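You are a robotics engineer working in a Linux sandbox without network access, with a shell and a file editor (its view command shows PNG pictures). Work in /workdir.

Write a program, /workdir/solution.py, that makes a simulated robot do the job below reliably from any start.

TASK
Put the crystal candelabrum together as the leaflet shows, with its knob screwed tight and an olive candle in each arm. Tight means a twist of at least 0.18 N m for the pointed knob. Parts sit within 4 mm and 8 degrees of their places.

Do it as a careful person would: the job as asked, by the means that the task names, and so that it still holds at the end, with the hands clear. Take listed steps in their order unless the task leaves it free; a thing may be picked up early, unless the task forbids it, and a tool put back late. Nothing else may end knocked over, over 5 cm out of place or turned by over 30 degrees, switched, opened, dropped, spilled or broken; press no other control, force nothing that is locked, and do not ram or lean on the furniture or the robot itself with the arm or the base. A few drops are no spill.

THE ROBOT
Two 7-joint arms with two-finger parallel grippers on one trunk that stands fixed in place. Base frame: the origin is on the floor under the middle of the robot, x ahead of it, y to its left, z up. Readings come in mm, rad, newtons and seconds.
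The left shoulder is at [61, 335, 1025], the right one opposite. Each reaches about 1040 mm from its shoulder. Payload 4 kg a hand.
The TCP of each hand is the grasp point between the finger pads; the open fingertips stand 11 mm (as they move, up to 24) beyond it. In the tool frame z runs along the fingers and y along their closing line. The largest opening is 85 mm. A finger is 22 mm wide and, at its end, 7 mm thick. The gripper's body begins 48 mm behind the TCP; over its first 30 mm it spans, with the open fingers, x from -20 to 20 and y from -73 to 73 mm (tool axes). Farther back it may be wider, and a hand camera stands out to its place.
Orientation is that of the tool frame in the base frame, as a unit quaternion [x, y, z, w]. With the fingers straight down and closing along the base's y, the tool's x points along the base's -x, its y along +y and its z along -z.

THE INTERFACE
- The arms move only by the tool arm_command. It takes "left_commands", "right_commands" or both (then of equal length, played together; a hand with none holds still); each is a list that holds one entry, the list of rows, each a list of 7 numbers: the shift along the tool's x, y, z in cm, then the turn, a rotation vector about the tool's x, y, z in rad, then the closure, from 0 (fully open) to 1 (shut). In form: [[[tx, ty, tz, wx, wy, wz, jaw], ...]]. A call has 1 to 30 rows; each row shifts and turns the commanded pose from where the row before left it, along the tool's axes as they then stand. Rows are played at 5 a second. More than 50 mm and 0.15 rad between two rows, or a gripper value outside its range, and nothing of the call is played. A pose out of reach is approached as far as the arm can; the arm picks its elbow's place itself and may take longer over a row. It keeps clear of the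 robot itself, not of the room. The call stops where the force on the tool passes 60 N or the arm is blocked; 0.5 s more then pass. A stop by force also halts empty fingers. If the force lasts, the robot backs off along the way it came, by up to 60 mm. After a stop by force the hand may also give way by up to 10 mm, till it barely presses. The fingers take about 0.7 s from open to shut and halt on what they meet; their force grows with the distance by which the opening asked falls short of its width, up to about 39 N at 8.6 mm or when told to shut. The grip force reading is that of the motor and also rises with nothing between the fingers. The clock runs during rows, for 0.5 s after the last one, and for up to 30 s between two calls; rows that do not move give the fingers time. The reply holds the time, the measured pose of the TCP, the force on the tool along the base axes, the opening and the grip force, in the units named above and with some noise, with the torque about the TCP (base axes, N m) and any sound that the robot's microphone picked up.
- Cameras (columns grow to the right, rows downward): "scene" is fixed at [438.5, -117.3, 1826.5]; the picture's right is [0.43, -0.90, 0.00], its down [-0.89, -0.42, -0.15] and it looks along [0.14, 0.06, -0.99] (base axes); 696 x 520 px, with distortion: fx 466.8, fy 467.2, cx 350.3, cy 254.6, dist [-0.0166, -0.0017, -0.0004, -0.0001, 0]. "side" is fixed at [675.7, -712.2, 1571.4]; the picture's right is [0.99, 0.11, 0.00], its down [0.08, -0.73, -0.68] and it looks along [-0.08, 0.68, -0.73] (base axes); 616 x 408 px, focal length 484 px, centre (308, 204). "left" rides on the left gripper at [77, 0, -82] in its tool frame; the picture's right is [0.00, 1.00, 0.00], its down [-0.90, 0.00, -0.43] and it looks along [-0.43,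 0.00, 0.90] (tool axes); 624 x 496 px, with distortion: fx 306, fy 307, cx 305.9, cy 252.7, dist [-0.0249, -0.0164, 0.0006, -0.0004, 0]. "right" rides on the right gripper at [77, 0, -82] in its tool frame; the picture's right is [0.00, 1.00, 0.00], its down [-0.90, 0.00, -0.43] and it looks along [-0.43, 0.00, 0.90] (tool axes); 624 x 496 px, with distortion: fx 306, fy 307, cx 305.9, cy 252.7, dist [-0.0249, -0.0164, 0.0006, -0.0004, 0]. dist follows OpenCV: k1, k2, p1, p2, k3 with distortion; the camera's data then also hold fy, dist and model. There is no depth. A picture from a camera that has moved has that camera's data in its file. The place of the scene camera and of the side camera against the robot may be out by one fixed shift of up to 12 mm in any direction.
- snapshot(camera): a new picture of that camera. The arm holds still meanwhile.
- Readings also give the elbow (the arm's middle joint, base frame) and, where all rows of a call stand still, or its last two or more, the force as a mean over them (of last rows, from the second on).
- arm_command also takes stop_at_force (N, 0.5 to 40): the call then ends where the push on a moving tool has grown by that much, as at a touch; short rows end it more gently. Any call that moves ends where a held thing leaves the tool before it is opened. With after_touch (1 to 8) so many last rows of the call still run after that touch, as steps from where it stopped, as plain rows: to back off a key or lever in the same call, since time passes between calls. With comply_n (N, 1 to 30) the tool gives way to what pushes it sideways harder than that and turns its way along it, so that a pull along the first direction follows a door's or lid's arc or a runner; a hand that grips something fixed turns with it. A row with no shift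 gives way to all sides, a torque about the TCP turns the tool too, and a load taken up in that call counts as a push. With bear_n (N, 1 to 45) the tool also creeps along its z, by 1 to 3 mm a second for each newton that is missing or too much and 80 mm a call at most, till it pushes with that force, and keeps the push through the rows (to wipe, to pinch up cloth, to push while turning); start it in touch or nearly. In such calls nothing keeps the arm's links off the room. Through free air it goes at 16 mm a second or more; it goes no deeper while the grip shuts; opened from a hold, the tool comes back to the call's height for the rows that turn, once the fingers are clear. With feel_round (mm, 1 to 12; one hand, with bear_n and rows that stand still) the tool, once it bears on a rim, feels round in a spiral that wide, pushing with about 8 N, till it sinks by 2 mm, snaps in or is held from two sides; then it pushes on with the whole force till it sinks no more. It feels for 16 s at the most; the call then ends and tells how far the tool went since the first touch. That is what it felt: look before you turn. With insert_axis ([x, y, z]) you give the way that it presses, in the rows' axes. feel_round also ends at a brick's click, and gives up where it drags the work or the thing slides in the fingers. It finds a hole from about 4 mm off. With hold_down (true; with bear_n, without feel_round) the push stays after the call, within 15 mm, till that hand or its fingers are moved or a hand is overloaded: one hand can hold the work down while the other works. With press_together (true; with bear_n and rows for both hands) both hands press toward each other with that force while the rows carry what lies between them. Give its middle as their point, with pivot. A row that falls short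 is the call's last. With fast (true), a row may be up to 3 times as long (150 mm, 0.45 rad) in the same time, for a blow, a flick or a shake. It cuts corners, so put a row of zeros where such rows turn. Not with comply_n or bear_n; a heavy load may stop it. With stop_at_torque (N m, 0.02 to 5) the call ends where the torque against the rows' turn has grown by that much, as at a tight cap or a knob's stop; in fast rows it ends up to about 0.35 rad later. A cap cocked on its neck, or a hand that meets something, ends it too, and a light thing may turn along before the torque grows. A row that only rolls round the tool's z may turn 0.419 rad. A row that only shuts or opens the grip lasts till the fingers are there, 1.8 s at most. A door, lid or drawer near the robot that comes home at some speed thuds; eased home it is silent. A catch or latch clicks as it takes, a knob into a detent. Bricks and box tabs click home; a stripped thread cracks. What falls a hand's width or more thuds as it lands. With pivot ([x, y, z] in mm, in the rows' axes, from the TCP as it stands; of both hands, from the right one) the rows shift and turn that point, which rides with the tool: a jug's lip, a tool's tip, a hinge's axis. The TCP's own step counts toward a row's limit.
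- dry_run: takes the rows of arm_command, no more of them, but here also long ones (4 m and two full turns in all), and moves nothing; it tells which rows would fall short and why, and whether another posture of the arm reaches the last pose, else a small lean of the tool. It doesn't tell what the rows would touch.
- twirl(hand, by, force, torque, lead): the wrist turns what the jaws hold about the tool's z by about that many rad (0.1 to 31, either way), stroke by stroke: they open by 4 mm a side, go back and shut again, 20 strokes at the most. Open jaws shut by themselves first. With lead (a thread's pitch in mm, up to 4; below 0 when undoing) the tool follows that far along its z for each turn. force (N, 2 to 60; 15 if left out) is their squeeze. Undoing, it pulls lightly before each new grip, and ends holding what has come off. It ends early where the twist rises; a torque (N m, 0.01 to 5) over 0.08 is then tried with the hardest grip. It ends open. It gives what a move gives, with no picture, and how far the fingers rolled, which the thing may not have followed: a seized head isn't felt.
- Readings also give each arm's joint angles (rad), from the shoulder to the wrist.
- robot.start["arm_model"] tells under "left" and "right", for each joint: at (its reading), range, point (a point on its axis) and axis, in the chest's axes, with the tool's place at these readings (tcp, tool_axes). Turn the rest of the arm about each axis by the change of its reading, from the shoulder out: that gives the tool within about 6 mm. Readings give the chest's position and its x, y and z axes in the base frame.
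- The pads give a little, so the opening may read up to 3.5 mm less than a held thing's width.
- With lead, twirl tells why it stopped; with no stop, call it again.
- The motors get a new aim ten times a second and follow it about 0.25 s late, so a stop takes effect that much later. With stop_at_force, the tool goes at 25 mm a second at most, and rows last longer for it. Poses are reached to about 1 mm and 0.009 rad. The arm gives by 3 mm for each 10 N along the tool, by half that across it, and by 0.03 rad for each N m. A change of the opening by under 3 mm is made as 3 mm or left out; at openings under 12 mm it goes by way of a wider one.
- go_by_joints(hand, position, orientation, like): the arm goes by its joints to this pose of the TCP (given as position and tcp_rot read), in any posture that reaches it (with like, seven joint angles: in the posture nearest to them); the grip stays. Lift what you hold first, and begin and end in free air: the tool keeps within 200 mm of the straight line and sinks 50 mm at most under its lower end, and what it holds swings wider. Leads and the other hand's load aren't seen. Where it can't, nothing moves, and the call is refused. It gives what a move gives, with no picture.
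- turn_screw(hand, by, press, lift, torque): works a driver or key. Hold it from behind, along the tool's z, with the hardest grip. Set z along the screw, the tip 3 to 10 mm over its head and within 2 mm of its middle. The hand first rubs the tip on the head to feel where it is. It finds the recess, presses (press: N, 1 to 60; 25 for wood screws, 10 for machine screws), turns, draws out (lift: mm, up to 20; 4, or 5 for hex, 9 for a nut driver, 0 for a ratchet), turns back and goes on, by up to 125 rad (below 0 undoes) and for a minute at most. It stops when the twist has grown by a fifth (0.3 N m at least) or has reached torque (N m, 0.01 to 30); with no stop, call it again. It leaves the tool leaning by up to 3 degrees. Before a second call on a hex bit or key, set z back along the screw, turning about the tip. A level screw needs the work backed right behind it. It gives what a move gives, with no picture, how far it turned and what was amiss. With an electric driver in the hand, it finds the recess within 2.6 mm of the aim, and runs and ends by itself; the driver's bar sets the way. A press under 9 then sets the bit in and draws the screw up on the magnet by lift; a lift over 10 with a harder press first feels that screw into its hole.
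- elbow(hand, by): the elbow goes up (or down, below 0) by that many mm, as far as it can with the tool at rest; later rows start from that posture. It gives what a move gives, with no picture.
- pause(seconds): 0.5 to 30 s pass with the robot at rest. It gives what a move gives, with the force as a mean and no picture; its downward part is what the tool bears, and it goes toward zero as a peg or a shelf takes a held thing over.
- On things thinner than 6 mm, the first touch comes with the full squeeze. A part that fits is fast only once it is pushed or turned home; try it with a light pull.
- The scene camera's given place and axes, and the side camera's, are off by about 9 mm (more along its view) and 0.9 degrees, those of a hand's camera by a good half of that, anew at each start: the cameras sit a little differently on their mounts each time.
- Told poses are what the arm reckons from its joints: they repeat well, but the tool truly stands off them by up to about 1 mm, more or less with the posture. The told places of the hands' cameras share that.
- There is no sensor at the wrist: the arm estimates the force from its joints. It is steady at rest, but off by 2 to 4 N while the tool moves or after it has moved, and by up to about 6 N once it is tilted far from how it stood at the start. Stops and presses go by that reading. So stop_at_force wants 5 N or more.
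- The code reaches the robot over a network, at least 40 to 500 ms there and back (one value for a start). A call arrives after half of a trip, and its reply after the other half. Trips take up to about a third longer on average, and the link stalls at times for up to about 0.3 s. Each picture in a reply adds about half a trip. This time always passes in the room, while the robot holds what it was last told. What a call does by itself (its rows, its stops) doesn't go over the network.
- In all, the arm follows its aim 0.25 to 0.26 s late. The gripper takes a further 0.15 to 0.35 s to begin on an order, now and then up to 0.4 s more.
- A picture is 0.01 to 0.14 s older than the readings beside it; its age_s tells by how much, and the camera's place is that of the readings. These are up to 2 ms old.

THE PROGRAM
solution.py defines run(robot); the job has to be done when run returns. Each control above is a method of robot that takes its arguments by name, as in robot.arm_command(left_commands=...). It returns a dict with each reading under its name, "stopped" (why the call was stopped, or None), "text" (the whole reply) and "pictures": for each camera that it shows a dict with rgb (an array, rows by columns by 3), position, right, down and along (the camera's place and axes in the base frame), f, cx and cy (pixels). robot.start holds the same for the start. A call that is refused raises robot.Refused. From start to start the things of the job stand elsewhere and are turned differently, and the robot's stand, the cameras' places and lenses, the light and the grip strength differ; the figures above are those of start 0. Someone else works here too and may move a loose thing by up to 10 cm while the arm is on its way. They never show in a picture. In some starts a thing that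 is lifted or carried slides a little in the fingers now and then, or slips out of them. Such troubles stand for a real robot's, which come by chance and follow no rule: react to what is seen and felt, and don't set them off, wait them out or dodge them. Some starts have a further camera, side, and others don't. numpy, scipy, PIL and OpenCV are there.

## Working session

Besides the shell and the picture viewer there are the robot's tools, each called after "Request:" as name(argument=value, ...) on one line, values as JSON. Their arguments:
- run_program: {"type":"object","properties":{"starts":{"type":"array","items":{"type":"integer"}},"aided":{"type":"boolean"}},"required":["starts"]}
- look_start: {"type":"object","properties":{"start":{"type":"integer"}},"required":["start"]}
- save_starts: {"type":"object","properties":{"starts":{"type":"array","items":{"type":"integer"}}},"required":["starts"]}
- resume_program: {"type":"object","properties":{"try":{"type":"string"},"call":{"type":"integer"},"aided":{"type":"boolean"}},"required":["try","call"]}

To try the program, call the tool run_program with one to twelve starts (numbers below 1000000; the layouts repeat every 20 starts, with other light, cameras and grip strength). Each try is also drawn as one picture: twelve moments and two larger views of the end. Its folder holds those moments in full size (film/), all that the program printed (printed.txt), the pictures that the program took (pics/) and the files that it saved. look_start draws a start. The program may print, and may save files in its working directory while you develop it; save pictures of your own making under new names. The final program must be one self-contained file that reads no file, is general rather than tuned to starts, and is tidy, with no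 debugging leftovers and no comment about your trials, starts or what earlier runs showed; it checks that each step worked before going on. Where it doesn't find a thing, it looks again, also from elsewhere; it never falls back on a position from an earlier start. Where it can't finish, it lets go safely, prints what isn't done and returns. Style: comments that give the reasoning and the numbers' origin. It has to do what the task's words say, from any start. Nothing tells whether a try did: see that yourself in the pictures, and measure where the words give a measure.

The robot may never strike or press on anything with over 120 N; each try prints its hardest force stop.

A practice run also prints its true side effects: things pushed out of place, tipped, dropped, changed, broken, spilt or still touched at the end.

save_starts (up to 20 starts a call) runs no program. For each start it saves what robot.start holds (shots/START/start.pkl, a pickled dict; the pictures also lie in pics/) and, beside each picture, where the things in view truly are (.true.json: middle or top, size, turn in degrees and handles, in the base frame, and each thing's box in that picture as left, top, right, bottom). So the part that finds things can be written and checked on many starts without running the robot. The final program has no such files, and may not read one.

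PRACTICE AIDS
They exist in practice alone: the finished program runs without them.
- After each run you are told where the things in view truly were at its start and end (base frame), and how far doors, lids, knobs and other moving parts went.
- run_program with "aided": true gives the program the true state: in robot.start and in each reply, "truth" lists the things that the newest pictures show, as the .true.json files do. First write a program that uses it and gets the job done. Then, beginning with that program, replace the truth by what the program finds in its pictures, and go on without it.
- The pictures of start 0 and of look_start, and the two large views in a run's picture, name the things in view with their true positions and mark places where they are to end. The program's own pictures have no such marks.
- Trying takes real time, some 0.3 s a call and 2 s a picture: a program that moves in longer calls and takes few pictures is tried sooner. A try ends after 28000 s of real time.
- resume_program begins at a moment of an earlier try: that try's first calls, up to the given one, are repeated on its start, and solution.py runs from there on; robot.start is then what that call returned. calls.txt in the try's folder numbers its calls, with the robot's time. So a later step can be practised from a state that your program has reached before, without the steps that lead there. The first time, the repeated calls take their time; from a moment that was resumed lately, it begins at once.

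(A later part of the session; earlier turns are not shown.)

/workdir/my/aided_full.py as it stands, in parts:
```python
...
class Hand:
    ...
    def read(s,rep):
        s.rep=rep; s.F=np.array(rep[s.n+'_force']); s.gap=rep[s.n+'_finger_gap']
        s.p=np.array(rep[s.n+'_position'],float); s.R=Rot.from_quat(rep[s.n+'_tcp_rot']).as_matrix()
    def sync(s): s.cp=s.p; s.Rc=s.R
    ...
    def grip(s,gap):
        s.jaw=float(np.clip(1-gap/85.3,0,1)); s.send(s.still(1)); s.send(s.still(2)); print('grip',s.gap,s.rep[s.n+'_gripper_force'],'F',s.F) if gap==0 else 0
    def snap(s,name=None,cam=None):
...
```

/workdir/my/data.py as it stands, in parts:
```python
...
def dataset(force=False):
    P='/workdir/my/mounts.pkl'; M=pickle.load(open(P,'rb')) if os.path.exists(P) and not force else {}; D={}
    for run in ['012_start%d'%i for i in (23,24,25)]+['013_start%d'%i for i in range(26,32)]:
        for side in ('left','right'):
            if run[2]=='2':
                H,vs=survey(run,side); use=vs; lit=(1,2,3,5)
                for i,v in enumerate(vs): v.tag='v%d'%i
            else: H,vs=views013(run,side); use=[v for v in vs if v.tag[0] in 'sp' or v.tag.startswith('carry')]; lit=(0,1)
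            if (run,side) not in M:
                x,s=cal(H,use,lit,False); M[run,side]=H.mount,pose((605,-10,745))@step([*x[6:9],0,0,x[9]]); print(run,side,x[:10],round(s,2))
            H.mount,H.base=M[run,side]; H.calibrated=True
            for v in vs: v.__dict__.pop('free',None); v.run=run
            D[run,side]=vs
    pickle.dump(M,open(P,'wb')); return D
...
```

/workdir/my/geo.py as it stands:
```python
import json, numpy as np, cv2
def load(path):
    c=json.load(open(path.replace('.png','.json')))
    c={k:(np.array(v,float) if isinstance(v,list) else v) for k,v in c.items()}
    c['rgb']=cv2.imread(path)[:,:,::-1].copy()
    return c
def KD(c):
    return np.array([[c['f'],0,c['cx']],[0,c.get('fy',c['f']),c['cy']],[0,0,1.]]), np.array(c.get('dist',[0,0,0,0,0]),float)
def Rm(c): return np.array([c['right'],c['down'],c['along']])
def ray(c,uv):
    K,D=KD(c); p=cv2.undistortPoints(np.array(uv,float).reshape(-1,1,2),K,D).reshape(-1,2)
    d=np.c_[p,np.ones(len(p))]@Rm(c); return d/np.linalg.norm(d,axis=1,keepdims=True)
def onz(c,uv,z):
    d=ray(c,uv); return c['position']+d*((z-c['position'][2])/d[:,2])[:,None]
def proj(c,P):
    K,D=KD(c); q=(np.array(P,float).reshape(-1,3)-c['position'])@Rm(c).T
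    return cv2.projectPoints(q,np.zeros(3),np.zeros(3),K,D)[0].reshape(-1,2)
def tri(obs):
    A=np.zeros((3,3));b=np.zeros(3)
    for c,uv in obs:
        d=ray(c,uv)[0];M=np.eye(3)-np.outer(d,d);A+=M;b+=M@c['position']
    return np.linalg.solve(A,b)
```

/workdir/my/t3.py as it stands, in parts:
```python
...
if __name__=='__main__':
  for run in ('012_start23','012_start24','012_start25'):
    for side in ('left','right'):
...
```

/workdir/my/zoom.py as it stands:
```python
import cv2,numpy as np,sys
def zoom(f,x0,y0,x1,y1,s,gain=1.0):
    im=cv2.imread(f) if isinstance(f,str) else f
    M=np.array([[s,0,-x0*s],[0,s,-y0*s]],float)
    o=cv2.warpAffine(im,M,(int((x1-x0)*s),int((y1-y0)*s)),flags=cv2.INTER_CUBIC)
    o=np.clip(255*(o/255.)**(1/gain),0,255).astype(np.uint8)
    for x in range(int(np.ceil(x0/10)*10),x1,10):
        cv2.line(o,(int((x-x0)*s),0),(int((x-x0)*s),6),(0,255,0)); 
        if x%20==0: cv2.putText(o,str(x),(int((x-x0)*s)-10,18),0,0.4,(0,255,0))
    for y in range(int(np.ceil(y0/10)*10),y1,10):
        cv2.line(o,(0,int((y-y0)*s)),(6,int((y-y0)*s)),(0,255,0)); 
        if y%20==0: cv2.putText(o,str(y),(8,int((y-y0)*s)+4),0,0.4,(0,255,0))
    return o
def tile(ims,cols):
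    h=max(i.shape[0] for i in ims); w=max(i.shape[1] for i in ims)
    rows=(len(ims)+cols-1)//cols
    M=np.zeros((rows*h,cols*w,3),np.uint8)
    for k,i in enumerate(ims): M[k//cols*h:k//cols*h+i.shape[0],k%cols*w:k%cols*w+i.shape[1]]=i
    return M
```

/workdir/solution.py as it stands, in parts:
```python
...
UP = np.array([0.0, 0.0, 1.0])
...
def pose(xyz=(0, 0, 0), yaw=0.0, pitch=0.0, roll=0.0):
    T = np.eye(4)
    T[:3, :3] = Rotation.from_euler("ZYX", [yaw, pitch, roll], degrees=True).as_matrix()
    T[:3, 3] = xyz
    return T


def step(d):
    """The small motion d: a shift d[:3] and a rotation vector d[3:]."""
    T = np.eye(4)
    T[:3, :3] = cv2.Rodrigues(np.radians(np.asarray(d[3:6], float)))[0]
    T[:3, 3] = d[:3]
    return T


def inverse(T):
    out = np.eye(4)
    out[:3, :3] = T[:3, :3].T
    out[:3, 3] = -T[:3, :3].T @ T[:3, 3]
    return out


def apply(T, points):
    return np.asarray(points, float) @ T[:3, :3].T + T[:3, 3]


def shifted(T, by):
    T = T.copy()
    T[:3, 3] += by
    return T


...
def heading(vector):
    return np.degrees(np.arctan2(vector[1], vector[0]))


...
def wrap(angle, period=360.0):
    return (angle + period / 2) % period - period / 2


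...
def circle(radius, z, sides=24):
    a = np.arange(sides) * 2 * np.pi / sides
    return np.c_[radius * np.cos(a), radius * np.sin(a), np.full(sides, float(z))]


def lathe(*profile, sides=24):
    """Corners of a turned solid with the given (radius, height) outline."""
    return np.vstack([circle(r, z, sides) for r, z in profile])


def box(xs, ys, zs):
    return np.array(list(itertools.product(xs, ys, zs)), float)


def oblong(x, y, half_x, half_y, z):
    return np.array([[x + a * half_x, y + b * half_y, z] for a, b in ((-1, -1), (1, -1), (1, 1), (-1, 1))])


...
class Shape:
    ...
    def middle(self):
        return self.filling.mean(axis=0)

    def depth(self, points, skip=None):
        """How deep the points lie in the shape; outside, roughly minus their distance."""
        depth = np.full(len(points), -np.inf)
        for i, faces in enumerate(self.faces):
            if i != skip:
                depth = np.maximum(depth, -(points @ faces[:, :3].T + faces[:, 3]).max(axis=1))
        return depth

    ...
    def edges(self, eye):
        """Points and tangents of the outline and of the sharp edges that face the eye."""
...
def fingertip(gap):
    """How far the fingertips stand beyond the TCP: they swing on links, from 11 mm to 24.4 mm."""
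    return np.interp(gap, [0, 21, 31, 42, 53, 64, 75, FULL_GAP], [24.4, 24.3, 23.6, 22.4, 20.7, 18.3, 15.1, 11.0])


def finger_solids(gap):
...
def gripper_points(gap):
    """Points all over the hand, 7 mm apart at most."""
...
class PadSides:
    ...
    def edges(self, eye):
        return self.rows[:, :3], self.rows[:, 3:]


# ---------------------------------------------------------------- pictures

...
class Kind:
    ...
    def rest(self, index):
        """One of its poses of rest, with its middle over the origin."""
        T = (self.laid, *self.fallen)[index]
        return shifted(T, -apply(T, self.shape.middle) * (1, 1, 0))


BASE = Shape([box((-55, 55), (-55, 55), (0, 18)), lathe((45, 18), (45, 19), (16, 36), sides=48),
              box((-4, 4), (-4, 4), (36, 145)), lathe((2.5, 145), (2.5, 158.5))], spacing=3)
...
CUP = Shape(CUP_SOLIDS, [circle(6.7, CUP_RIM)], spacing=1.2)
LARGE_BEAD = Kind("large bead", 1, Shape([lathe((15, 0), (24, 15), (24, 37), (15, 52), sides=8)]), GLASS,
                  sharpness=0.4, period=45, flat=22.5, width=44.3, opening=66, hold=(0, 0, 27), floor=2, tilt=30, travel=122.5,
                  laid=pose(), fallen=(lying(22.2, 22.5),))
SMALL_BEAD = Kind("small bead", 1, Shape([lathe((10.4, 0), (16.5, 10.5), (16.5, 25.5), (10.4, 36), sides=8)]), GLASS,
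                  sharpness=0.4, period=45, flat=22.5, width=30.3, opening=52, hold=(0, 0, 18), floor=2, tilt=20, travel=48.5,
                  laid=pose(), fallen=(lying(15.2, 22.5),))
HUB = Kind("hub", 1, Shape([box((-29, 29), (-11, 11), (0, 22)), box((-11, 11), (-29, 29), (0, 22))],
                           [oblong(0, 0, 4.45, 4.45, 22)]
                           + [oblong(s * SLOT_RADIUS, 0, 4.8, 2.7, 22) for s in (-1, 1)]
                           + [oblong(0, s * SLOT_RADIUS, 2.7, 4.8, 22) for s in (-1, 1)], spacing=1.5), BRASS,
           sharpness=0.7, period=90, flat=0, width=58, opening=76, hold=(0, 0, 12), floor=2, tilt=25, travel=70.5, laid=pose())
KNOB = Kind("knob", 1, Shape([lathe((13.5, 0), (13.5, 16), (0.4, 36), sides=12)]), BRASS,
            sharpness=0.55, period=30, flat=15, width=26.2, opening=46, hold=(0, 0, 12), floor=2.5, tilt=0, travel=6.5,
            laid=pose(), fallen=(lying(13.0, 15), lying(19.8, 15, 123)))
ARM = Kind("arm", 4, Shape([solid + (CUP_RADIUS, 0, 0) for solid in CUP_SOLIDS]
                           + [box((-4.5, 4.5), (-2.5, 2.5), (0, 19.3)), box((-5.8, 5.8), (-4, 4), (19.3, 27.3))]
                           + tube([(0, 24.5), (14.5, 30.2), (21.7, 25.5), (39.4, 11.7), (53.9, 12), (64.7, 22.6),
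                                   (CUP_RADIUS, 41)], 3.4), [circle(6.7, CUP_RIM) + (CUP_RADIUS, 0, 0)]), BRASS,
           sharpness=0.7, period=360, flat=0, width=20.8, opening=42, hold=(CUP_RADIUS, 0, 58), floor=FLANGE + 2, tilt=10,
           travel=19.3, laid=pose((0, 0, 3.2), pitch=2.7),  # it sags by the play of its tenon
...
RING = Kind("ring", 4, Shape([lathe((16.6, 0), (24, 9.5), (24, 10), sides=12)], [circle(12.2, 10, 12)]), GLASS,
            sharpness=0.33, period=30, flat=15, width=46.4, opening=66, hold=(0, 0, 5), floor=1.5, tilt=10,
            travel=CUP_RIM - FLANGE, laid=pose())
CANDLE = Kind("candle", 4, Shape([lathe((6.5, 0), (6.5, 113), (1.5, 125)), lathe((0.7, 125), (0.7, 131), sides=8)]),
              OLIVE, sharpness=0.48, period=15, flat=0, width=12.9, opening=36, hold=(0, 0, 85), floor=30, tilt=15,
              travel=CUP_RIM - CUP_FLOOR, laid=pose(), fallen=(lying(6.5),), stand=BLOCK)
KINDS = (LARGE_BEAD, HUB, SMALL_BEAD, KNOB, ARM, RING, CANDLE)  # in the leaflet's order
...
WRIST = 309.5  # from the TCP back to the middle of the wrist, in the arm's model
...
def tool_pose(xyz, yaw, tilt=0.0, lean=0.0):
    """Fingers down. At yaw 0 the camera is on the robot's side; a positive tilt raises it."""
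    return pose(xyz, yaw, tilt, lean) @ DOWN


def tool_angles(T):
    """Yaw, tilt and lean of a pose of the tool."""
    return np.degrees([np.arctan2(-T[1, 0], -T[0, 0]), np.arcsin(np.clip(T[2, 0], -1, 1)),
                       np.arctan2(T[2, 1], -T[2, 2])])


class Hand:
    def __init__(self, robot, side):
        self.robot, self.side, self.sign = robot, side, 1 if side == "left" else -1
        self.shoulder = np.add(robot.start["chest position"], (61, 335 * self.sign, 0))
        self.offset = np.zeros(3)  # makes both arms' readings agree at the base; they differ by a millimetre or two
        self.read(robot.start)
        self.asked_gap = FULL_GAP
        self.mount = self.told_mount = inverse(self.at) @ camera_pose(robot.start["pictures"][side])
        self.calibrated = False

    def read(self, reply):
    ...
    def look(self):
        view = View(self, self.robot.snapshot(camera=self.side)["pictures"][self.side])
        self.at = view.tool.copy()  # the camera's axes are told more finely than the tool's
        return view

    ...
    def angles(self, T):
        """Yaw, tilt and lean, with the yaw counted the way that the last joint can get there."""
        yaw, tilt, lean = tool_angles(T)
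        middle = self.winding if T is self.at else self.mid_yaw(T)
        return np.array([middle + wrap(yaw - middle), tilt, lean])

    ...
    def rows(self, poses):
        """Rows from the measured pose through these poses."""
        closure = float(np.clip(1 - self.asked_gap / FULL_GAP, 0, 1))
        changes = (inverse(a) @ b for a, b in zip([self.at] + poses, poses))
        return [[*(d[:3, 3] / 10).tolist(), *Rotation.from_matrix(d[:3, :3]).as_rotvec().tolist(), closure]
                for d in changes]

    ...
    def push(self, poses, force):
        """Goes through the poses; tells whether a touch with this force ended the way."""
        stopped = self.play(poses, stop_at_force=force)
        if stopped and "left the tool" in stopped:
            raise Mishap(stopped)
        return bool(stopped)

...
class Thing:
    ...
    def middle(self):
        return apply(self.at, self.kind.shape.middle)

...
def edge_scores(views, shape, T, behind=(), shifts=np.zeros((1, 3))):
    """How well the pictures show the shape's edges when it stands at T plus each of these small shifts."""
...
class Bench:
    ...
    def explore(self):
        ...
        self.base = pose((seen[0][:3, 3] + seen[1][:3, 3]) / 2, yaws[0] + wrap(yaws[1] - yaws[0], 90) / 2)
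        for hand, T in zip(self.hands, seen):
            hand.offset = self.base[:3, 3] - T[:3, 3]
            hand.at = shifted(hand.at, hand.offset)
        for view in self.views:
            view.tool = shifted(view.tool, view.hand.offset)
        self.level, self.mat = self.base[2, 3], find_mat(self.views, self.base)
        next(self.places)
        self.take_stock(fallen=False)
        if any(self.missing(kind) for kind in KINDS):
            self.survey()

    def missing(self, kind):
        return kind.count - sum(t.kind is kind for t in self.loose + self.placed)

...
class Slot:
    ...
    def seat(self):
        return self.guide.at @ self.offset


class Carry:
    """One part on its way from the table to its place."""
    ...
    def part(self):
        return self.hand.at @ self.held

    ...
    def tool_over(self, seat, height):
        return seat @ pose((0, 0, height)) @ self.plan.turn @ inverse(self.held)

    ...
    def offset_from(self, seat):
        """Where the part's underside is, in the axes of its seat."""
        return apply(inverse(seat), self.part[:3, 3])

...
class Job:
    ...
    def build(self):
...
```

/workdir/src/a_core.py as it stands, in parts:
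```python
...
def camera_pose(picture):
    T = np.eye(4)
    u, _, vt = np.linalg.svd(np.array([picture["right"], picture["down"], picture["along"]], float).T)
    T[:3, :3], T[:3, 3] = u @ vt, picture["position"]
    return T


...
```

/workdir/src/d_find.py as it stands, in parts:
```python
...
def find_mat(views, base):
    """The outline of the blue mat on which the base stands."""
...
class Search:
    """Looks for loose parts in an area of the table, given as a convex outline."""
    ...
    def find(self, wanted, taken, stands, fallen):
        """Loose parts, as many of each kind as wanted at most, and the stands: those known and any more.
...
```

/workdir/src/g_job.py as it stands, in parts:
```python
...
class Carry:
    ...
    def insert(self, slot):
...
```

```bash
cd /workdir
cat > my/build.sh <<'EOF'
#!/bin/bash
cd /workdir; if [ "$1" = final ]; then cat src/[a-z]_*.py > solution.py; else cat src/[a-z]_*.py my/hook.py "${@:2}" > solution.py; fi; python3 -c "import solution" && wc -l solution.py
EOF
chmod +x my/build.sh
cat > my/hook.py <<'EOF'


# ---- practice logging
import pickle, time as _time, traceback
np.set_printoptions(suppress=True, precision=1, linewidth=200)
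LOG = open('log.txt', 'w'); REC = []; ST = {'t': 0, 'n': 0, 'pic': 0, 'rep': None}
def log(*a): print('%4d %5.0f' % (ST['n'], ST['t']), *a, file=LOG, flush=True)
class Spy:
    def __init__(s, r): s.r = r; s.start = r.start; s.Refused = r.Refused; ST['t'] = r.start.get('time', 0)
    def __getattr__(s, name):
        def f(**kw):
            rep = getattr(s.r, name)(**kw); ST['n'] += 1; ST['t'] = rep.get('time', ST['t'])
            if name not in ('snapshot', 'dry_run'): ST['rep'] = rep
            if name == 'dry_run':
                if 'short' in rep['text']: log('   dry', rep['text'][:120])
            elif name != 'snapshot':
                extra = [l for l in rep['text'].split('\n') if not l.startswith(('left', 'right', 'time', 'chest', 'stopped', 'truth'))]
                if (rep['stopped'] and 'stop_at_force' not in kw) or extra: log('   !', name, rep['stopped'], str(extra)[:300])
            return rep
        return f
def _wrap(cls, name, after):
    old = getattr(cls, name)
    def new(self, *a, **k):
        t = _time.process_time(); out = old(self, *a, **k); after(self, out, _time.process_time() - t, *a, **k); return out
    setattr(cls, name, new)
def ang(T): return Rotation.from_matrix(T[:3, :3]).as_euler('ZYX', degrees=True)
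def F(h): return np.array(ST['rep'][h.side + '_force'])
def j7(h): return round(np.degrees(ST['rep'][h.side + '_joint angles'][6]))
def _look(h, v, t):
    ST['pic'] += 1; ST['view'] = v
    REC.append(dict(n=ST['n'], side=h.side, tool=v.tool.copy(), gap=v.gap, mount=h.mount, told=h.told_mount, items=[], tag=''))
    v.rec = REC[-1]
def note(tag, *items):
    REC[-1]['tag'] += tag + ' '; REC[-1]['items'] += [(n, T.copy()) for n, T in items]
def gname(g): return 'base' if g.shape is BASE else 'cup' if g.shape is CUP else 'hub'
_wrap(Hand, 'look', _look)
def _stock(b, out, t, fallen):
    log('stock %.1fs' % t, 'base', b.base[:3, 3], round(heading(b.base[:, 0]), 2), 'off', b.hands[0].offset, 'mat', b.mat.min(0), b.mat.max(0), 'missing', {k.name: b.missing(k) for k in KINDS if b.missing(k)})
    log('     ', '; '.join('%s %s %s s%.2f' % (x.kind.name, x.middle.round(), 'LYING' if x.at[2, 2] < .8 else '', x.score) for x in b.loose))
    for v in b.views: v.rec.update(tool=v.tool.copy(), mount=v.hand.mount, tag='survey', items=[(x.kind.name, x.at.copy()) for x in b.loose + b.placed] + [('base', b.base)])
_wrap(Bench, 'take_stock', _stock)
def _choose(j, c, t, things, seat, rise, period):
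    if c: log('PLAN %.1fs' % t, c.kind.name, c.hand.side, 'from', c.thing.middle.round(), c.hand.angles(c.thing.at @ c.plan.grasp), 'to', seat[:3, 3].round(), c.hand.angles(c.tool_over(seat, 0)))
    else: log('NO PLAN %.1fs' % t, things[0].kind.name)
_wrap(Job, 'choose', _choose)
_ll = locate_loose
def locate_loose(views, kind, T, behind=()):
    x = _ll(views, kind, T, behind)
    if len(behind): note('pre', (kind.name, x.at)); log('  pre d', x.at[:3, 3] - T[:3, 3], ang(x.at), 's%.2f' % x.score, 'j7', j7(views[0].hand))
    return x
_wrap(Carry, 'take', lambda c, o, t: log('  took gap', c.hand.gap, 'grip', ST['rep'][c.hand.side + '_gripper_force'], 'held', (c.held @ c.plan.grasp)[:3, 3]))
_sight = Carry.sight
def sight(c, guide, *a, **k):
    g0, p0 = guide.at, c.held; out = _sight(c, guide, *a, **k); v = ST['view']; p0 = c.hand.at @ p0
    note('sight', (c.kind.name, c.part), (gname(guide), guide.at))
    log('  sight part d', c.part[:3, 3] - p0[:3, 3], ang(c.part @ inverse(p0)), 's%.2f' % edge_scores([v], c.kind.shape, c.part)[0], 'guide d', guide.at[:3, 3] - g0[:3, 3], 'yaw %.1f' % heading(guide.at[:, 0]),
        's%.2f' % edge_scores([v], guide.shape, guide.at, [(c.kind.shape, c.part)])[0], 'j7', j7(c.hand))
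    return out
Carry.sight = sight
_wrap(Carry, 'aim', lambda c, o, t, seat, *a, **k: log('  aim', c.offset_from(seat)))
_wrap(Carry, 'lower', lambda c, o, t, seat, *a, **k: log('  lower', o, c.offset_from(seat), 'F', F(c.hand)))
_wrap(Hand, 'feel', lambda h, o, t, *a: log('  feel', h.at[:3, 3], F(h)))
_loc = locate
def locate(*a, **k):
    ST['loc'] = _loc(*a, **k); return ST['loc']
def _shows(j, o, t, views, thing):
    note('placed', (thing.kind.name, ST['loc'][0])); log('  shows', o, ST['loc'][0][:3, 3] - thing.at[:3, 3], 's%.2f' % (ST['loc'][1] / thing.kind.sharpness))
_wrap(Job, 'shows', _shows)
_wrap(Job, 'tighten', lambda j, o, t, k: log('  tight', j.bench.busy.at[:3, 3]))
_rescue = Job.rescue
def rescue(j):
    log('MISHAP', traceback.format_exc().strip().split('\n')[-1]); return _rescue(j)
Job.rescue = rescue
_fill = Job.fill
def fill(j, slot):
    with open('state_%03d.pkl' % ST['n'], 'wb') as f:
        b = j.bench; pickle.dump(dict(kind=slot.kind.name, base=b.base, mat=b.mat, hands=[(h.told_mount, h.mount, h.offset) for h in b.hands], busy=b.hands.index(b.busy),
            loose=[(x.kind.name, x.at) for x in b.loose], placed=[(x.kind.name, x.at) for x in b.placed], stands=[T for _, T in b.stands]), f)
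    return _fill(j, slot)
Job.fill = fill
_run = run
def run(robot):
    try: _run(Spy(robot))
    finally:
        pickle.dump(REC, open('rec.pkl', 'wb')); log('end')
EOF
cat > my/mock.py <<'EOF'
"""Kinematic stand-in for the robot, only for finding coding errors. usage: mock.py [seed] [drop:<kind>...]"""
import sys,os; os.makedirs('/tmp/mock',exist_ok=True); os.chdir('/tmp/mock')
exec(compile(open('/workdir/solution.py').read(),'solution.py','exec'))
rng=np.random.default_rng(int(sys.argv[1]) if len(sys.argv)>1 else 0); DROP=[a[5:].replace('_',' ') for a in sys.argv if a.startswith('drop:')]
Z=745; a_=np.radians(25.35); TOLD=np.eye(4); TOLD[:3,:3]=np.array([[0,1,0],[-np.cos(a_),0,-np.sin(a_)],[-np.sin(a_),0,np.cos(a_)]]).T; TOLD[:3,3]=[77,0,-82]
BT=pose((605,-10,Z),-90)
W=[[k,pose((x,y,Z),-90)@k.laid] for k,ps in ((LARGE_BEAD,[(670,125)]),(HUB,[(575,125)]),(SMALL_BEAD,[(660,-135)]),(KNOB,[(575,-135)]),(ARM,[(x,304) for x in (565,627,689,751)]),(RING,[(x,y) for x in (710,792) for y in (-220,-315)]),(CANDLE,[(x,y) for x in (560,625) for y in (-230,-310)])) for x,y in ps]
FIX=[(box((-12.5,12.5),(-12.5,12.5),(0,22))+(*T[:2,3],Z),(170,130,90)) for k,T in W if k.stand]+[(lathe((9,0),(9,4))+T[:3,3],(170,130,90)) for k,T in W if k is RING]
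FIX+=[(apply(BT,s),(180,178,172) if i==0 else (170,110,40)) for i,s in enumerate(BASE.solids)]
@cache
def tris(key):
    h=ConvexHull(np.frombuffer(key).reshape(-1,3)); return h.simplices,h.equations[:,:3]
class R:
    class Refused(Exception): pass
    def __init__(s):
        s.T={'left':tool_pose((440,134,1042),0),'right':tool_pose((432,-156,1068),0)}; s.yaw={'left':0.,'right':0.}; s.gap={'left':85.3,'right':85.3}; s.held={}; s.t=0; s.turned=0
        s.m={k:TOLD@step(rng.normal(size=6)*[3,3,5,.4,.4,.4]) for k in s.T}; s.start=s.rep(); s.start['pictures']={k:s.pic(k) for k in s.T}
    def rep(s,stopped=None):
        d={'stopped':stopped,'text':'time','time':s.t,'chest position':[0,0,1025]}
        for k,T in s.T.items():
            sg=1 if k=='left' else -1; el=np.array([61,335*sg,1400.]); az=heading(T[:3,3]-WRIST*T[:3,2]-el); j=180-sg*(s.yaw[k]-az)
            if abs(j)>178: print('!!! j7',k,j)
            d.update({k+'_position':T[:3,3].round(1).tolist(),k+'_tcp_rot':Rotation.from_matrix(T[:3,:3]).as_quat().round(3).tolist(),k+'_finger_gap':round(s.gap[k],1),k+'_wrist_torque':[0,0,0],k+'_force':[0,0,0],k+'_gripper_force':0,k+'_elbow':el,k+'_joint angles':[0]*6+[np.radians(j)]})
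        return d
    def pic(s,k):
        C=s.T[k]@s.m[k]; Ci=inverse(C); im=np.full((496,624,3),(190,175,150),np.uint8)
        def px(P): q=apply(Ci,P); return (np.clip(q[:,:2]/np.maximum(q[:,2:],1)*306+(306,252),-2000,2000)*16).round().astype(np.int32)
        for x in np.linspace(519,870,5)[:-1]:
            for y in np.linspace(-371,352,9)[:-1]: cv2.fillConvexPoly(im,px(oblong(x+44,y+45,45,46,Z)),(55,62,80),8,4)
        P=[(S,c,False,[]) for S,c in FIX]+[(apply(s.T[k],S),(35,35,35),False,[]) for S in finger_solids(s.gap[k])]
        for kind,T in W:
            for i,S in enumerate(kind.shape.solids):
                L=[apply(T,circle(6.7,71)+(65,0,0))] if kind is ARM and i==0 else [apply(T,oblong(0,0,4.45,4.45,22))] if kind is HUB else []
                P.append((apply(T,S),(105,108,50) if kind is CANDLE else (170,110,40),kind.colour==GLASS,L if T[2,2]>.8 else []))
        for S,c,glass,L in sorted(P,key=lambda p:-np.linalg.norm(p[0].mean(0)-C[:3,3])-(1000 if p[0][:,2].max()<Z+19 else 500 if len(p[0])==144 else 0)):
            if glass: continue
            t,n=tris(S.tobytes()); uv=px(S)
            for tt,nn in zip(t,n):
                if nn@(C[:3,3]-S[tt[0]])>0: cv2.fillConvexPoly(im,uv[tt],tuple(float(v) for v in np.array(c)*(.75+.25*nn[2]+.1*nn[0])),8,4)
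            for l in L: cv2.fillConvexPoly(im,px(l),(60,30,10),8,4)
        for kind,T in W:
            if kind.colour==GLASS:
                p,t=kind.shape.edges(inverse(T)[:3]@C[:,3]); S=apply(T,kind.shape.corners); o=im.copy(); cv2.fillConvexPoly(o,cv2.convexHull(px(S)),(110,120,140),8,4); im=cv2.addWeighted(im,.65,o,.35,0)
        g=s.gap[k]/2; tip=fingertip(s.gap[k])
        for sg in (-1,1): cv2.fillConvexPoly(im,px(apply(s.T[k],[[11,sg*(g+a),tip-b] for a,b in ((1.65,3.9),(6.85,3.9),(6.85,38.5),(1.65,38.5))])),(120,120,120),8,4)
        im=np.clip(cv2.GaussianBlur(im,(0,0),.6)+rng.normal(size=im.shape)*1.5,0,255).astype(np.uint8); Ct=s.T[k]@TOLD
        cv2.imwrite('pic_%03d_%s.png'%(ST['n']+1,k),im[...,::-1])
        return dict(rgb=im,position=Ct[:3,3],right=Ct[:3,0],down=Ct[:3,1],along=Ct[:3,2],f=306,cx=306,cy=252)
    def snapshot(s,camera): s.t+=.3; return {'pictures':{camera:s.pic(camera)},'time':s.t,'text':''}
    def dry_run(s,**kw):
        (key,rows),=kw.items(); k=key.split('_')[0]; T=s.T[k]; assert len(rows[0])<=30
        for r in rows[0]:
            T=T@step([*np.array(r[:3])*10,*np.degrees(r[3:6])])
            if np.linalg.norm(T[:3,3]-WRIST*T[:3,2]-(61,335*(1 if k=='left' else -1),1025))>735: return {'text':'would fall short','stopped':None}
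        return {'text':'every row is in reach','stopped':None}
    def floor(s,kind,T):
        if T[2,2]<.8: return Z-apply(T,kind.shape.corners)[:,2].min()
        seats=[BT@pose((0,0,{LARGE_BEAD:36,HUB:88,SMALL_BEAD:110,KNOB:152}[kind]))] if kind.count==1 else [BT@pose(yaw=y)@pose((21.5,0,90.7)) for y in range(0,360,90)] if kind is ARM else [A@pose((65,0,46 if kind is RING else 49)) for k,A in W if k is ARM]
        for S in seats:
            o=apply(inverse(S),T[:3,3]); e=np.hypot(*o[:2])
            if e<12: return (0 if e<1.5 else kind.travel)-o[2]
        return Z-T[2,3]
    def arm_command(s,stop_at_force=None,feel_round=None,bear_n=None,insert_axis=None,**kw):
        (key,rows),=kw.items(); k=key.split('_')[0]; assert 0<len(rows[0])<=30; s.t+=.8
        for r in rows[0]:
            assert np.linalg.norm(r[:3])<=5 and np.linalg.norm(r[3:6])<=.15 and 0<=r[6]<=1,r
            y0=tool_angles(s.T[k])[0]; s.T[k]=s.T[k]@step([*np.array(r[:3])*10,*np.degrees(r[3:6])]); s.yaw[k]+=wrap(tool_angles(s.T[k])[0]-y0); s.t+=.2; want=85.3*(1-r[6]); T=s.T[k]
            if k in s.held:
                w,G=s.held[k]; w[1]=T@G
                if want>w[0].width:
                    del s.held[k]; s.gap[k]=want
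                    if w[0] is ARM and w[1][2,2]>.8: w[1]=w[1]@pose(pitch=2)
                    continue
                if w[0].name in DROP and apply(w[1],w[0].shape.corners)[:,2].min()>Z+70:
                    DROP.remove(w[0].name); kind=w[0]; del s.held[k]; s.gap[k]=0
                    for _ in range(999):
                        A=pose((*np.clip(w[1][:2,3]+rng.normal(size=2)*60,(560,-330),(830,310)),Z),rng.uniform(0,360))@kind.rest(rng.integers(1,len(kind.fallen)+1) if kind.fallen else 0); P=apply(A,kind.shape.points)
                        if all(np.linalg.norm(P[:,None,:2]-(S.min(0)+S.max(0))[:2]/2,axis=2).min()>np.ptp(S[:,:2],axis=0).max()*.7+3 for S in [f[0] for f in FIX]+[apply(x[1],x[0].shape.corners) for x in W if x is not w and x[1][2,3]<Z+20]): break
                    w[1]=A; print('DROPPED',kind.name,apply(A,kind.shape.middle),heading(A[:,2])); return s.rep('the held thing left the tool')
                d=s.floor(*w)
                if d>0 and stop_at_force: s.T[k]=shifted(T,d*UP); w[1]=s.T[k]@G; return s.rep('touch')
            elif want<s.gap[k]:
                s.gap[k]=want
                for w in W:
                    o=apply(inverse(T)@w[1],w[0].hold)
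                    if want<w[0].width and abs(o[0])<16 and abs(o[1])<8 and 0<o[2]<32: w[1]=shifted(w[1],-o[1]*T[:3,1]); s.held[k]=(w,inverse(T)@w[1]); s.gap[k]=w[0].width; break
            else: s.gap[k]=want
            P=apply(T,gripper_points(round(s.gap[k])))
            for shape,A in [(BASE,BT)]+[(x[0].shape,x[1]) for x in W if x is not s.held.get(k,[0])[0]]:
                if P[:,2].min()<Z+270 and np.linalg.norm(A[:2,3]-T[:2,3])<230:
                    Q=P[(P[:,2]<apply(A,shape.corners)[:,2].max())&(np.linalg.norm(P[:,:2]-A[:2,3],axis=1)<135)]
                    if len(Q) and shape.depth(apply(inverse(A),Q)).max()>1.5: print('!!! collision at',T[:3,3],'with',A[:3,3])
        return s.rep()
    def twirl(s,hand,**kw):
        s.t+=60; s.turned+=1; s.T[hand]=shifted(s.T[hand],-2*UP); s.held.pop(hand,None); s.gap[hand]=34; W[3][1]=shifted(W[3][1],-2*UP)
        return s.rep('the twist at the wrist rose to the torque asked for' if s.turned>2 else None)
run(R())
EOF
my/build.sh dev && time python3 my/mock.py 0 2>&1 | tail -20; cut -c1-220 /tmp/mock/log.txt | head -60
```

```text
1414 solution.py
large bead: no loose large bead is to be seen
large bead: no loose large bead is to be seen
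large bead: no loose large bead is to be seen
large bead: no loose large bead is to be seen
large bead: no loose large bead is to be seen
large bead: no loose large bead is to be seen
stopped: gave up on the large bead; not in place: 1 large bead, 1 hub, 1 small bead, 1 knob, 4 arm, 4 ring, 4 candle
  22    44 stock 3.5s base [605.1 -10.1 746.6] -0.02 off [0.1 1.4 0.1] mat [ 520.1 -370.1] [870.1 349.9] missing {'large bead': 1, 'small bead': 1}
  22    44       candle [ 625. -308.  806.]  s2.19; candle [ 561. -229.  806.]  s2.12; candle [ 625. -229.  806.]  s2.08; candle [ 561. -308.  806.]  s1.65; arm [566. 251. 788.]  s1.02; arm [689. 251. 788.]  s0.98; arm [
  39    71 stock 8.9s base [605.1 -10.1 746.6] -0.02 off [0.1 1.4 0.1] mat [ 520.1 -370.1] [870.1 349.9] missing {'large bead': 1, 'small bead': 1}
  39    71       candle [ 626. -308.  806.]  s1.92; candle [ 625. -229.  806.]  s1.79; candle [ 561. -309.  806.]  s1.78; candle [ 561. -229.  806.]  s1.55; arm [689. 251. 788.]  s1.06; arm [751. 251. 788.]  s1.05; arm [
  39    71 MISHAP Mishap: no loose large bead is to be seen
  57   100 stock 7.6s base [605.1 -10.1 746.6] -0.02 off [0.1 1.4 0.1] mat [ 520.1 -370.1] [870.1 349.9] missing {'large bead': 1}
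  57   100       candle [ 560. -228.  806.]  s1.88; candle [ 625. -228.  806.]  s1.68; candle [ 625. -309.  806.]  s1.36; candle [ 561. -309.  806.]  s1.27; arm [566. 250. 788.]  s0.89; arm [627. 250. 788.]  s0.86; arm [
  57   100   shows False [4.5 0.3 0. ] s0.16
  57   100 MISHAP Mishap: no loose large bead is to be seen
  73   127 stock 7.3s base [605.1 -10.1 746.6] -0.02 off [0.1 1.4 0.1] mat [ 520.1 -370.1] [870.1 349.9] missing {'large bead': 1, 'small bead': 1}
  73   127       candle [ 561. -228.  806.]  s1.88; candle [ 626. -228.  806.]  s1.74; candle [ 560. -310.  806.]  s1.47; candle [ 626. -308.  806.]  s1.32; arm [751. 250. 788.]  s0.86; arm [690. 250. 788.]  s0.85; arm [
  73   127   shows False [3.1 3.3 0. ] s-0.04
  73   127 MISHAP Mishap: no loose large bead is to be seen
  91   155 stock 8.6s base [605.1 -10.1 746.6] -0.02 off [0.1 1.4 0.1] mat [ 520.1 -370.1] [870.1 349.9] missing {'large bead': 1, 'small bead': 1}
  91   155       candle [ 625. -229.  806.]  s1.95; candle [ 560. -309.  806.]  s1.88; candle [ 625. -309.  806.]  s1.87; candle [ 560. -229.  806.]  s1.82; arm [750. 251. 788.]  s1.05; arm [689. 251. 788.]  s1.03; arm [
  91   155   shows False [-3.6 -3.   0. ] s-0.40
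  91   155 MISHAP Mishap: no loose large bead is to be seen
 109   183 stock 8.2s base [605.1 -10.1 746.6] -0.02 off [0.1 1.4 0.1] mat [ 520.1 -370.1] [870.1 349.9] missing {'large bead': 1, 'small bead': 1}
 109   183       candle [ 625. -308.  806.]  s2.11; candle [ 560. -229.  806.]  s2.08; candle [ 625. -229.  806.]  s2.05; candle [ 561. -308.  806.]  s1.70; arm [566. 251. 788.]  s0.98; arm [689. 251. 788.]  s0.97; arm [
 109   183   shows False [-0.7 -0.1  0. ] s0.06
 109   183 MISHAP Mishap: no loose large bead is to be seen
 127   211 stock 8.4s base [605.1 -10.1 746.6] -0.02 off [0.1 1.4 0.1] mat [ 520.1 -370.1] [870.1 349.9] missing {'large bead': 1, 'small bead': 1}
 127   211       candle [ 626. -309.  806.]  s1.92; candle [ 625. -229.  806.]  s1.79; candle [ 561. -309.  806.]  s1.77; candle [ 561. -229.  806.]  s1.54; arm [689. 251. 788.]  s1.05; arm [751. 251. 788.]  s1.05; arm [
 127   211   shows False [3.9 3.2 0. ] s-0.15
 127   211 MISHAP Mishap: no loose large bead is to be seen
 129   218 end
real	1m2.701s
user	1m3.788s
sys	0m0.472s
```

```bash
cd /workdir && python3 - <<'EOF'
s=open('my/mock.py').read()
s=s.replace("im=cv2.addWeighted(im,.65,o,.35,0)","""[cv2.fillConvexPoly(o,px(S)[tt],tuple(float(v) for v in np.array((110,120,140))*(1+.5*np.sin(40*nn.sum()))),8,4) for tt,nn in zip(*tris(S.tobytes())) if nn@(C[:3,3]-S[tt[0]])>0]; im=cv2.addWeighted(im,.6,o,.4,0)""")
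open('my/mock.py','w').write(s)
EOF
time python3 my/mock.py 0 2>&1 | tail -20; cut -c1-200 /tmp/mock/log.txt | head -70
```

```text
large bead: no loose large bead is to be seen
large bead: no loose large bead is to be seen
large bead: no loose large bead is to be seen
large bead: no loose large bead is to be seen
large bead: no loose large bead is to be seen
large bead: no loose large bead is to be seen
stopped: gave up on the large bead; not in place: 1 large bead, 1 hub, 1 small bead, 1 knob, 4 arm, 4 ring, 4 candle
  22    44 stock 3.3s base [605.1 -10.1 746.6] -0.02 off [0.1 1.4 0. ] mat [ 520.1 -370.1] [870.1 349.9] missing {'large bead': 1}
  22    44       candle [ 625. -308.  806.]  s2.19; candle [ 561. -229.  806.]  s2.12; candle [ 625. -229.  806.]  s2.08; candle [ 561. -308.  806.]  s1.64; arm [566. 251. 788.]  s1.02; arm [689. 251.
  39    71 stock 8.8s base [605.1 -10.1 746.6] -0.02 off [0.1 1.4 0. ] mat [ 520.1 -370.1] [870.1 349.9] missing {'large bead': 1}
  39    71       candle [ 626. -308.  806.]  s1.93; candle [ 625. -229.  806.]  s1.79; candle [ 561. -309.  806.]  s1.78; candle [ 561. -229.  806.]  s1.55; arm [689. 251. 788.]  s1.06; arm [751. 251.
  39    71 MISHAP Mishap: no loose large bead is to be seen
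  57   100 stock 7.5s base [605.1 -10.1 746.6] -0.02 off [0.1 1.4 0. ] mat [ 520.1 -370.1] [870.1 349.9] missing {'large bead': 1}
  57   100       candle [ 560. -228.  806.]  s1.87; candle [ 625. -228.  806.]  s1.68; candle [ 625. -309.  806.]  s1.36; candle [ 561. -309.  806.]  s1.27; arm [566. 250. 788.]  s0.90; arm [627. 250.
  57   100   shows False [4.5 0.2 0. ] s0.17
  57   100 MISHAP Mishap: no loose large bead is to be seen
  73   127 stock 7.5s base [605.1 -10.1 746.6] -0.02 off [0.1 1.4 0. ] mat [ 520.1 -370.1] [870.1 349.9] missing {'large bead': 1}
  73   127       candle [ 561. -228.  806.]  s1.88; candle [ 626. -228.  806.]  s1.73; candle [ 561. -309.  806.]  s1.47; candle [ 626. -307.  806.]  s1.33; arm [751. 250. 788.]  s0.86; arm [690. 250.
  73   127   shows False [3.  3.4 0. ] s-0.04
  73   127 MISHAP Mishap: no loose large bead is to be seen
  91   155 stock 8.2s base [605.1 -10.1 746.6] -0.02 off [0.1 1.4 0. ] mat [ 520.1 -370.1] [870.1 349.9] missing {'large bead': 1}
  91   155       candle [ 625. -229.  806.]  s1.94; candle [ 625. -309.  806.]  s1.87; candle [ 560. -309.  806.]  s1.87; candle [ 560. -229.  806.]  s1.82; arm [750. 251. 788.]  s1.05; arm [689. 252.
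  91   155   shows False [-1.6  3.6  0. ] s-0.45
  91   155 MISHAP Mishap: no loose large bead is to be seen
 109   183 stock 8.2s base [605.1 -10.1 746.6] -0.02 off [0.1 1.4 0. ] mat [ 520.1 -370.1] [870.1 349.9] missing {'large bead': 1}
 109   183       candle [ 625. -308.  806.]  s2.14; candle [ 560. -229.  806.]  s2.09; candle [ 625. -229.  806.]  s2.06; candle [ 561. -308.  806.]  s1.66; arm [566. 251. 788.]  s0.98; arm [627. 251.
 109   183   shows False [-1.  -0.3  0. ] s0.06
 109   183 MISHAP Mishap: no loose large bead is to be seen
 127   211 stock 8.4s base [605.1 -10.1 746.6] -0.02 off [0.1 1.4 0. ] mat [ 520.1 -370.1] [870.1 349.9] missing {'large bead': 1}
 127   211       candle [ 626. -309.  806.]  s1.92; candle [ 625. -229.  806.]  s1.79; candle [ 561. -309.  806.]  s1.77; candle [ 561. -229.  806.]  s1.54; arm [751. 251. 788.]  s1.05; arm [689. 251.
 127   211   shows False [3.6 3.5 0. ] s-0.15
 127   211 MISHAP Mishap: no loose large bead is to be seen
 129   218 end
real	1m1.856s
user	1m2.775s
sys	0m0.593s
```

```bash
cd /workdir && cat > my/dev.py <<'EOF'
import sys,glob,json,os,time,pickle; sys.path.insert(0,'/workdir/my')
for _f in sorted(glob.glob('/workdir/src/[a-z]_*.py')): exec(compile(open(_f).read(),_f,'exec'))
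from geo import load
from zoom import tile
from rect import hcat,vcat
np.set_printoptions(suppress=True,precision=2,linewidth=200)
SHAPES={k.name:k.shape for k in KINDS}|{'base':BASE,'cup':CUP}; KIND={k.name:k for k in KINDS}
class FakeHand:
    def __init__(s,side,run=None):
        s.side=side; s.calibrated=False
        T=np.eye(4); a=np.radians(25.35); T[:3,:3]=np.array([[0,1,0],[-np.cos(a),0,-np.sin(a)],[-np.sin(a),0,np.cos(a)]]).T; T[:3,3]=[77,0,-82]
        s.told_mount=T; s.mount=T.copy()
_View=View
def View(hand,pic,gap,tool=None):
    hand.gap=gap; hand.at=camera_pose(pic)@inverse(hand.told_mount); v=_View(hand,pic)
    if tool is not None: v.tool=tool.copy()
    return v
def pics(run,side): return sorted(glob.glob(f'/workdir/runs/{run}/pics/*_{side}.png'))
def records(run):
    """views of a run that had the logging hook, each with .rec"""
    R=pickle.load(open(f'/workdir/runs/{run}/rec.pkl','rb')); out=[]
    for side in ('left','right'):
        rs=[r for r in R if r['side']==side]; fs=pics(run,side)
        for r,f in zip(rs,fs[len(fs)-len(rs):]):
            r['file']=f
    return R
def view_of(r):
    H=FakeHand(r['side']); H.told_mount=r['told']; H.mount=r['mount']; H.calibrated=True
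    v=View(H,load(r['file']),r['gap'],r['tool']); v.rec=r; return v
def show(view,items,s=3,pad=20,box_=None,gain=1.25,free=False,dots=True):
    """items: (shape, T in base[, behind, masked])"""
    U=[view.edges(it[0],inverse(view.camera)@it[1],*it[2:])[1] for it in items]; uv=np.vstack(U) if U else np.zeros((0,2))
    if box_ is None and not len(uv): box_=(0,0,624/s,496/s)
    x0,y0,x1,y1=box_ if box_ else (*np.maximum(uv.min(0)-pad,0),*np.minimum(uv.max(0)+pad,[624,496]))
    im=(255*(np.clip(view.rgb,0,255)/255)**(1/gain))[:,:,::-1].astype(np.uint8).copy()
    if free: im[...,2]=np.where(view.free>0,im[...,2],np.minimum(im[...,2].astype(int)+50,255))
    o=cv2.warpAffine(im,np.array([[s,0,-x0*s],[0,s,-y0*s]],float),(max(10,int((x1-x0)*s)),max(10,int((y1-y0)*s))),flags=cv2.INTER_CUBIC)
    for k,u in enumerate(U if dots else []):
      for p in (u-[x0,y0])*s:
        if np.all(abs(p)<5000): cv2.circle(o,(int(round(p[0]*8)),int(round(p[1]*8))),7,((0,255,0),(255,0,255))[k%2],-1,cv2.LINE_AA,3)
    return o
def label(im,t): cv2.putText(im,t,(2,12),0,0.42,(0,255,255),1); return im
EOF
cat > my/t13.py <<'EOF'
from data import *
D=dataset()
def stock(vs,B,fallen):
    t=time.time(); mat=find_mat(vs,B); th,st=Search(vs,mat,B[2,3]).find({k:k.count for k in KINDS},[(BASE,B)],[],fallen)
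    print(round(time.time()-t,1),mat.min(0),mat.max(0),len(th),len(st),'; '.join('%s %.2f%s'%(x.kind.name,x.score,' LY' if x.at[2,2]<.8 else '') for x in th))
for run in ('012_start23','012_start24','012_start25'):
    vs=[D[run,s][k] for s in ('left','right') for k in (1,2,3,4,5)]; B=vs[0].hand.base
    stock(vs,B,False); stock(vs,B,True)
vs=[]
for side,told,mount,B,L in pickle.load(open('runs/014_start38/views.pkl','rb')):
    H=FakeHand(side); H.told_mount=told; H.mount=mount; H.calibrated=True
    vs+=[View(H,load(f),g,T) for f,(T,g) in zip(pics('014_start38',side)[1:],L)]
stock(vs,B,False); stock(vs,B,True)
EOF
python3 my/t13.py; python3 -c "
import cv2,glob,sys; sys.path.insert(0,'my'); from zoom import tile
cv2.imwrite('my/a.png',tile([cv2.imread(f) for f in sorted(glob.glob('/tmp/mock/pic_*left.png'))[2:5]],3))"
```

```text
3.9 [ 526.24 -366.11] [866.24 343.89] 16 8 candle 1.05; candle 1.02; arm 0.95; arm 0.92; candle 0.90; candle 0.86; arm 0.85; arm 0.84; ring 1.34; ring 1.31; hub 1.26; knob 1.14; large bead 1.07; small bead 0.97; ring 0.90; ring 0.75
8.5 [ 526.24 -366.11] [866.24 343.89] 16 8 candle 1.05; candle 1.02; arm 0.95; arm 0.92; candle 0.90; candle 0.86; arm 0.85; arm 0.84; ring 1.34; ring 1.31; hub 1.26; knob 1.14; large bead 1.07; small bead 0.97; ring 0.90; ring 0.75
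3.7 [ 524.84 -365.42] [864.84 344.58] 16 8 candle 1.08; candle 0.98; candle 0.96; arm 0.91; arm 0.89; arm 0.85; candle 0.84; arm 0.83; hub 1.22; ring 1.09; small bead 1.08; knob 1.03; ring 0.98; large bead 0.96; ring 0.75; ring 0.60
8.1 [ 524.84 -365.42] [864.84 344.58] 16 8 candle 1.08; candle 0.98; candle 0.96; arm 0.91; arm 0.89; arm 0.85; candle 0.84; arm 0.83; hub 1.22; ring 1.09; small bead 1.08; knob 1.03; ring 0.98; large bead 0.96; ring 0.75; ring 0.60
3.8 [ 524.4  -365.87] [864.4  344.13] 16 8 candle 1.29; candle 1.06; candle 1.03; candle 0.97; arm 0.93; arm 0.93; arm 0.86; arm 0.86; ring 1.92; ring 1.85; ring 1.46; hub 1.40; knob 1.25; ring 1.21; small bead 0.99; large bead 0.93
8.2 [ 524.4  -365.87] [864.4  344.13] 16 8 candle 1.29; candle 1.06; candle 1.03; candle 0.97; arm 0.93; arm 0.93; arm 0.86; arm 0.86; ring 1.92; ring 1.85; ring 1.46; hub 1.40; knob 1.25; ring 1.21; small bead 0.99; large bead 0.93
4.1 [ 525.32 -364.23] [865.32 345.77] 16 8 candle 1.19; candle 1.17; candle 1.10; candle 1.02; arm 0.88; arm 0.86; arm 0.84; arm 0.70; hub 1.40; knob 1.28; ring 1.25; ring 1.17; small bead 1.05; large bead 0.96; ring 0.95; ring 0.79
8.9 [ 525.32 -364.23] [865.32 345.77] 16 8 candle 1.19; candle 1.17; candle 1.10; candle 1.02; arm 0.88; arm 0.86; arm 0.84; arm 0.70; hub 1.40; knob 1.28; ring 1.25; ring 1.17; small bead 1.05; large bead 0.96; ring 0.95; ring 0.79
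```

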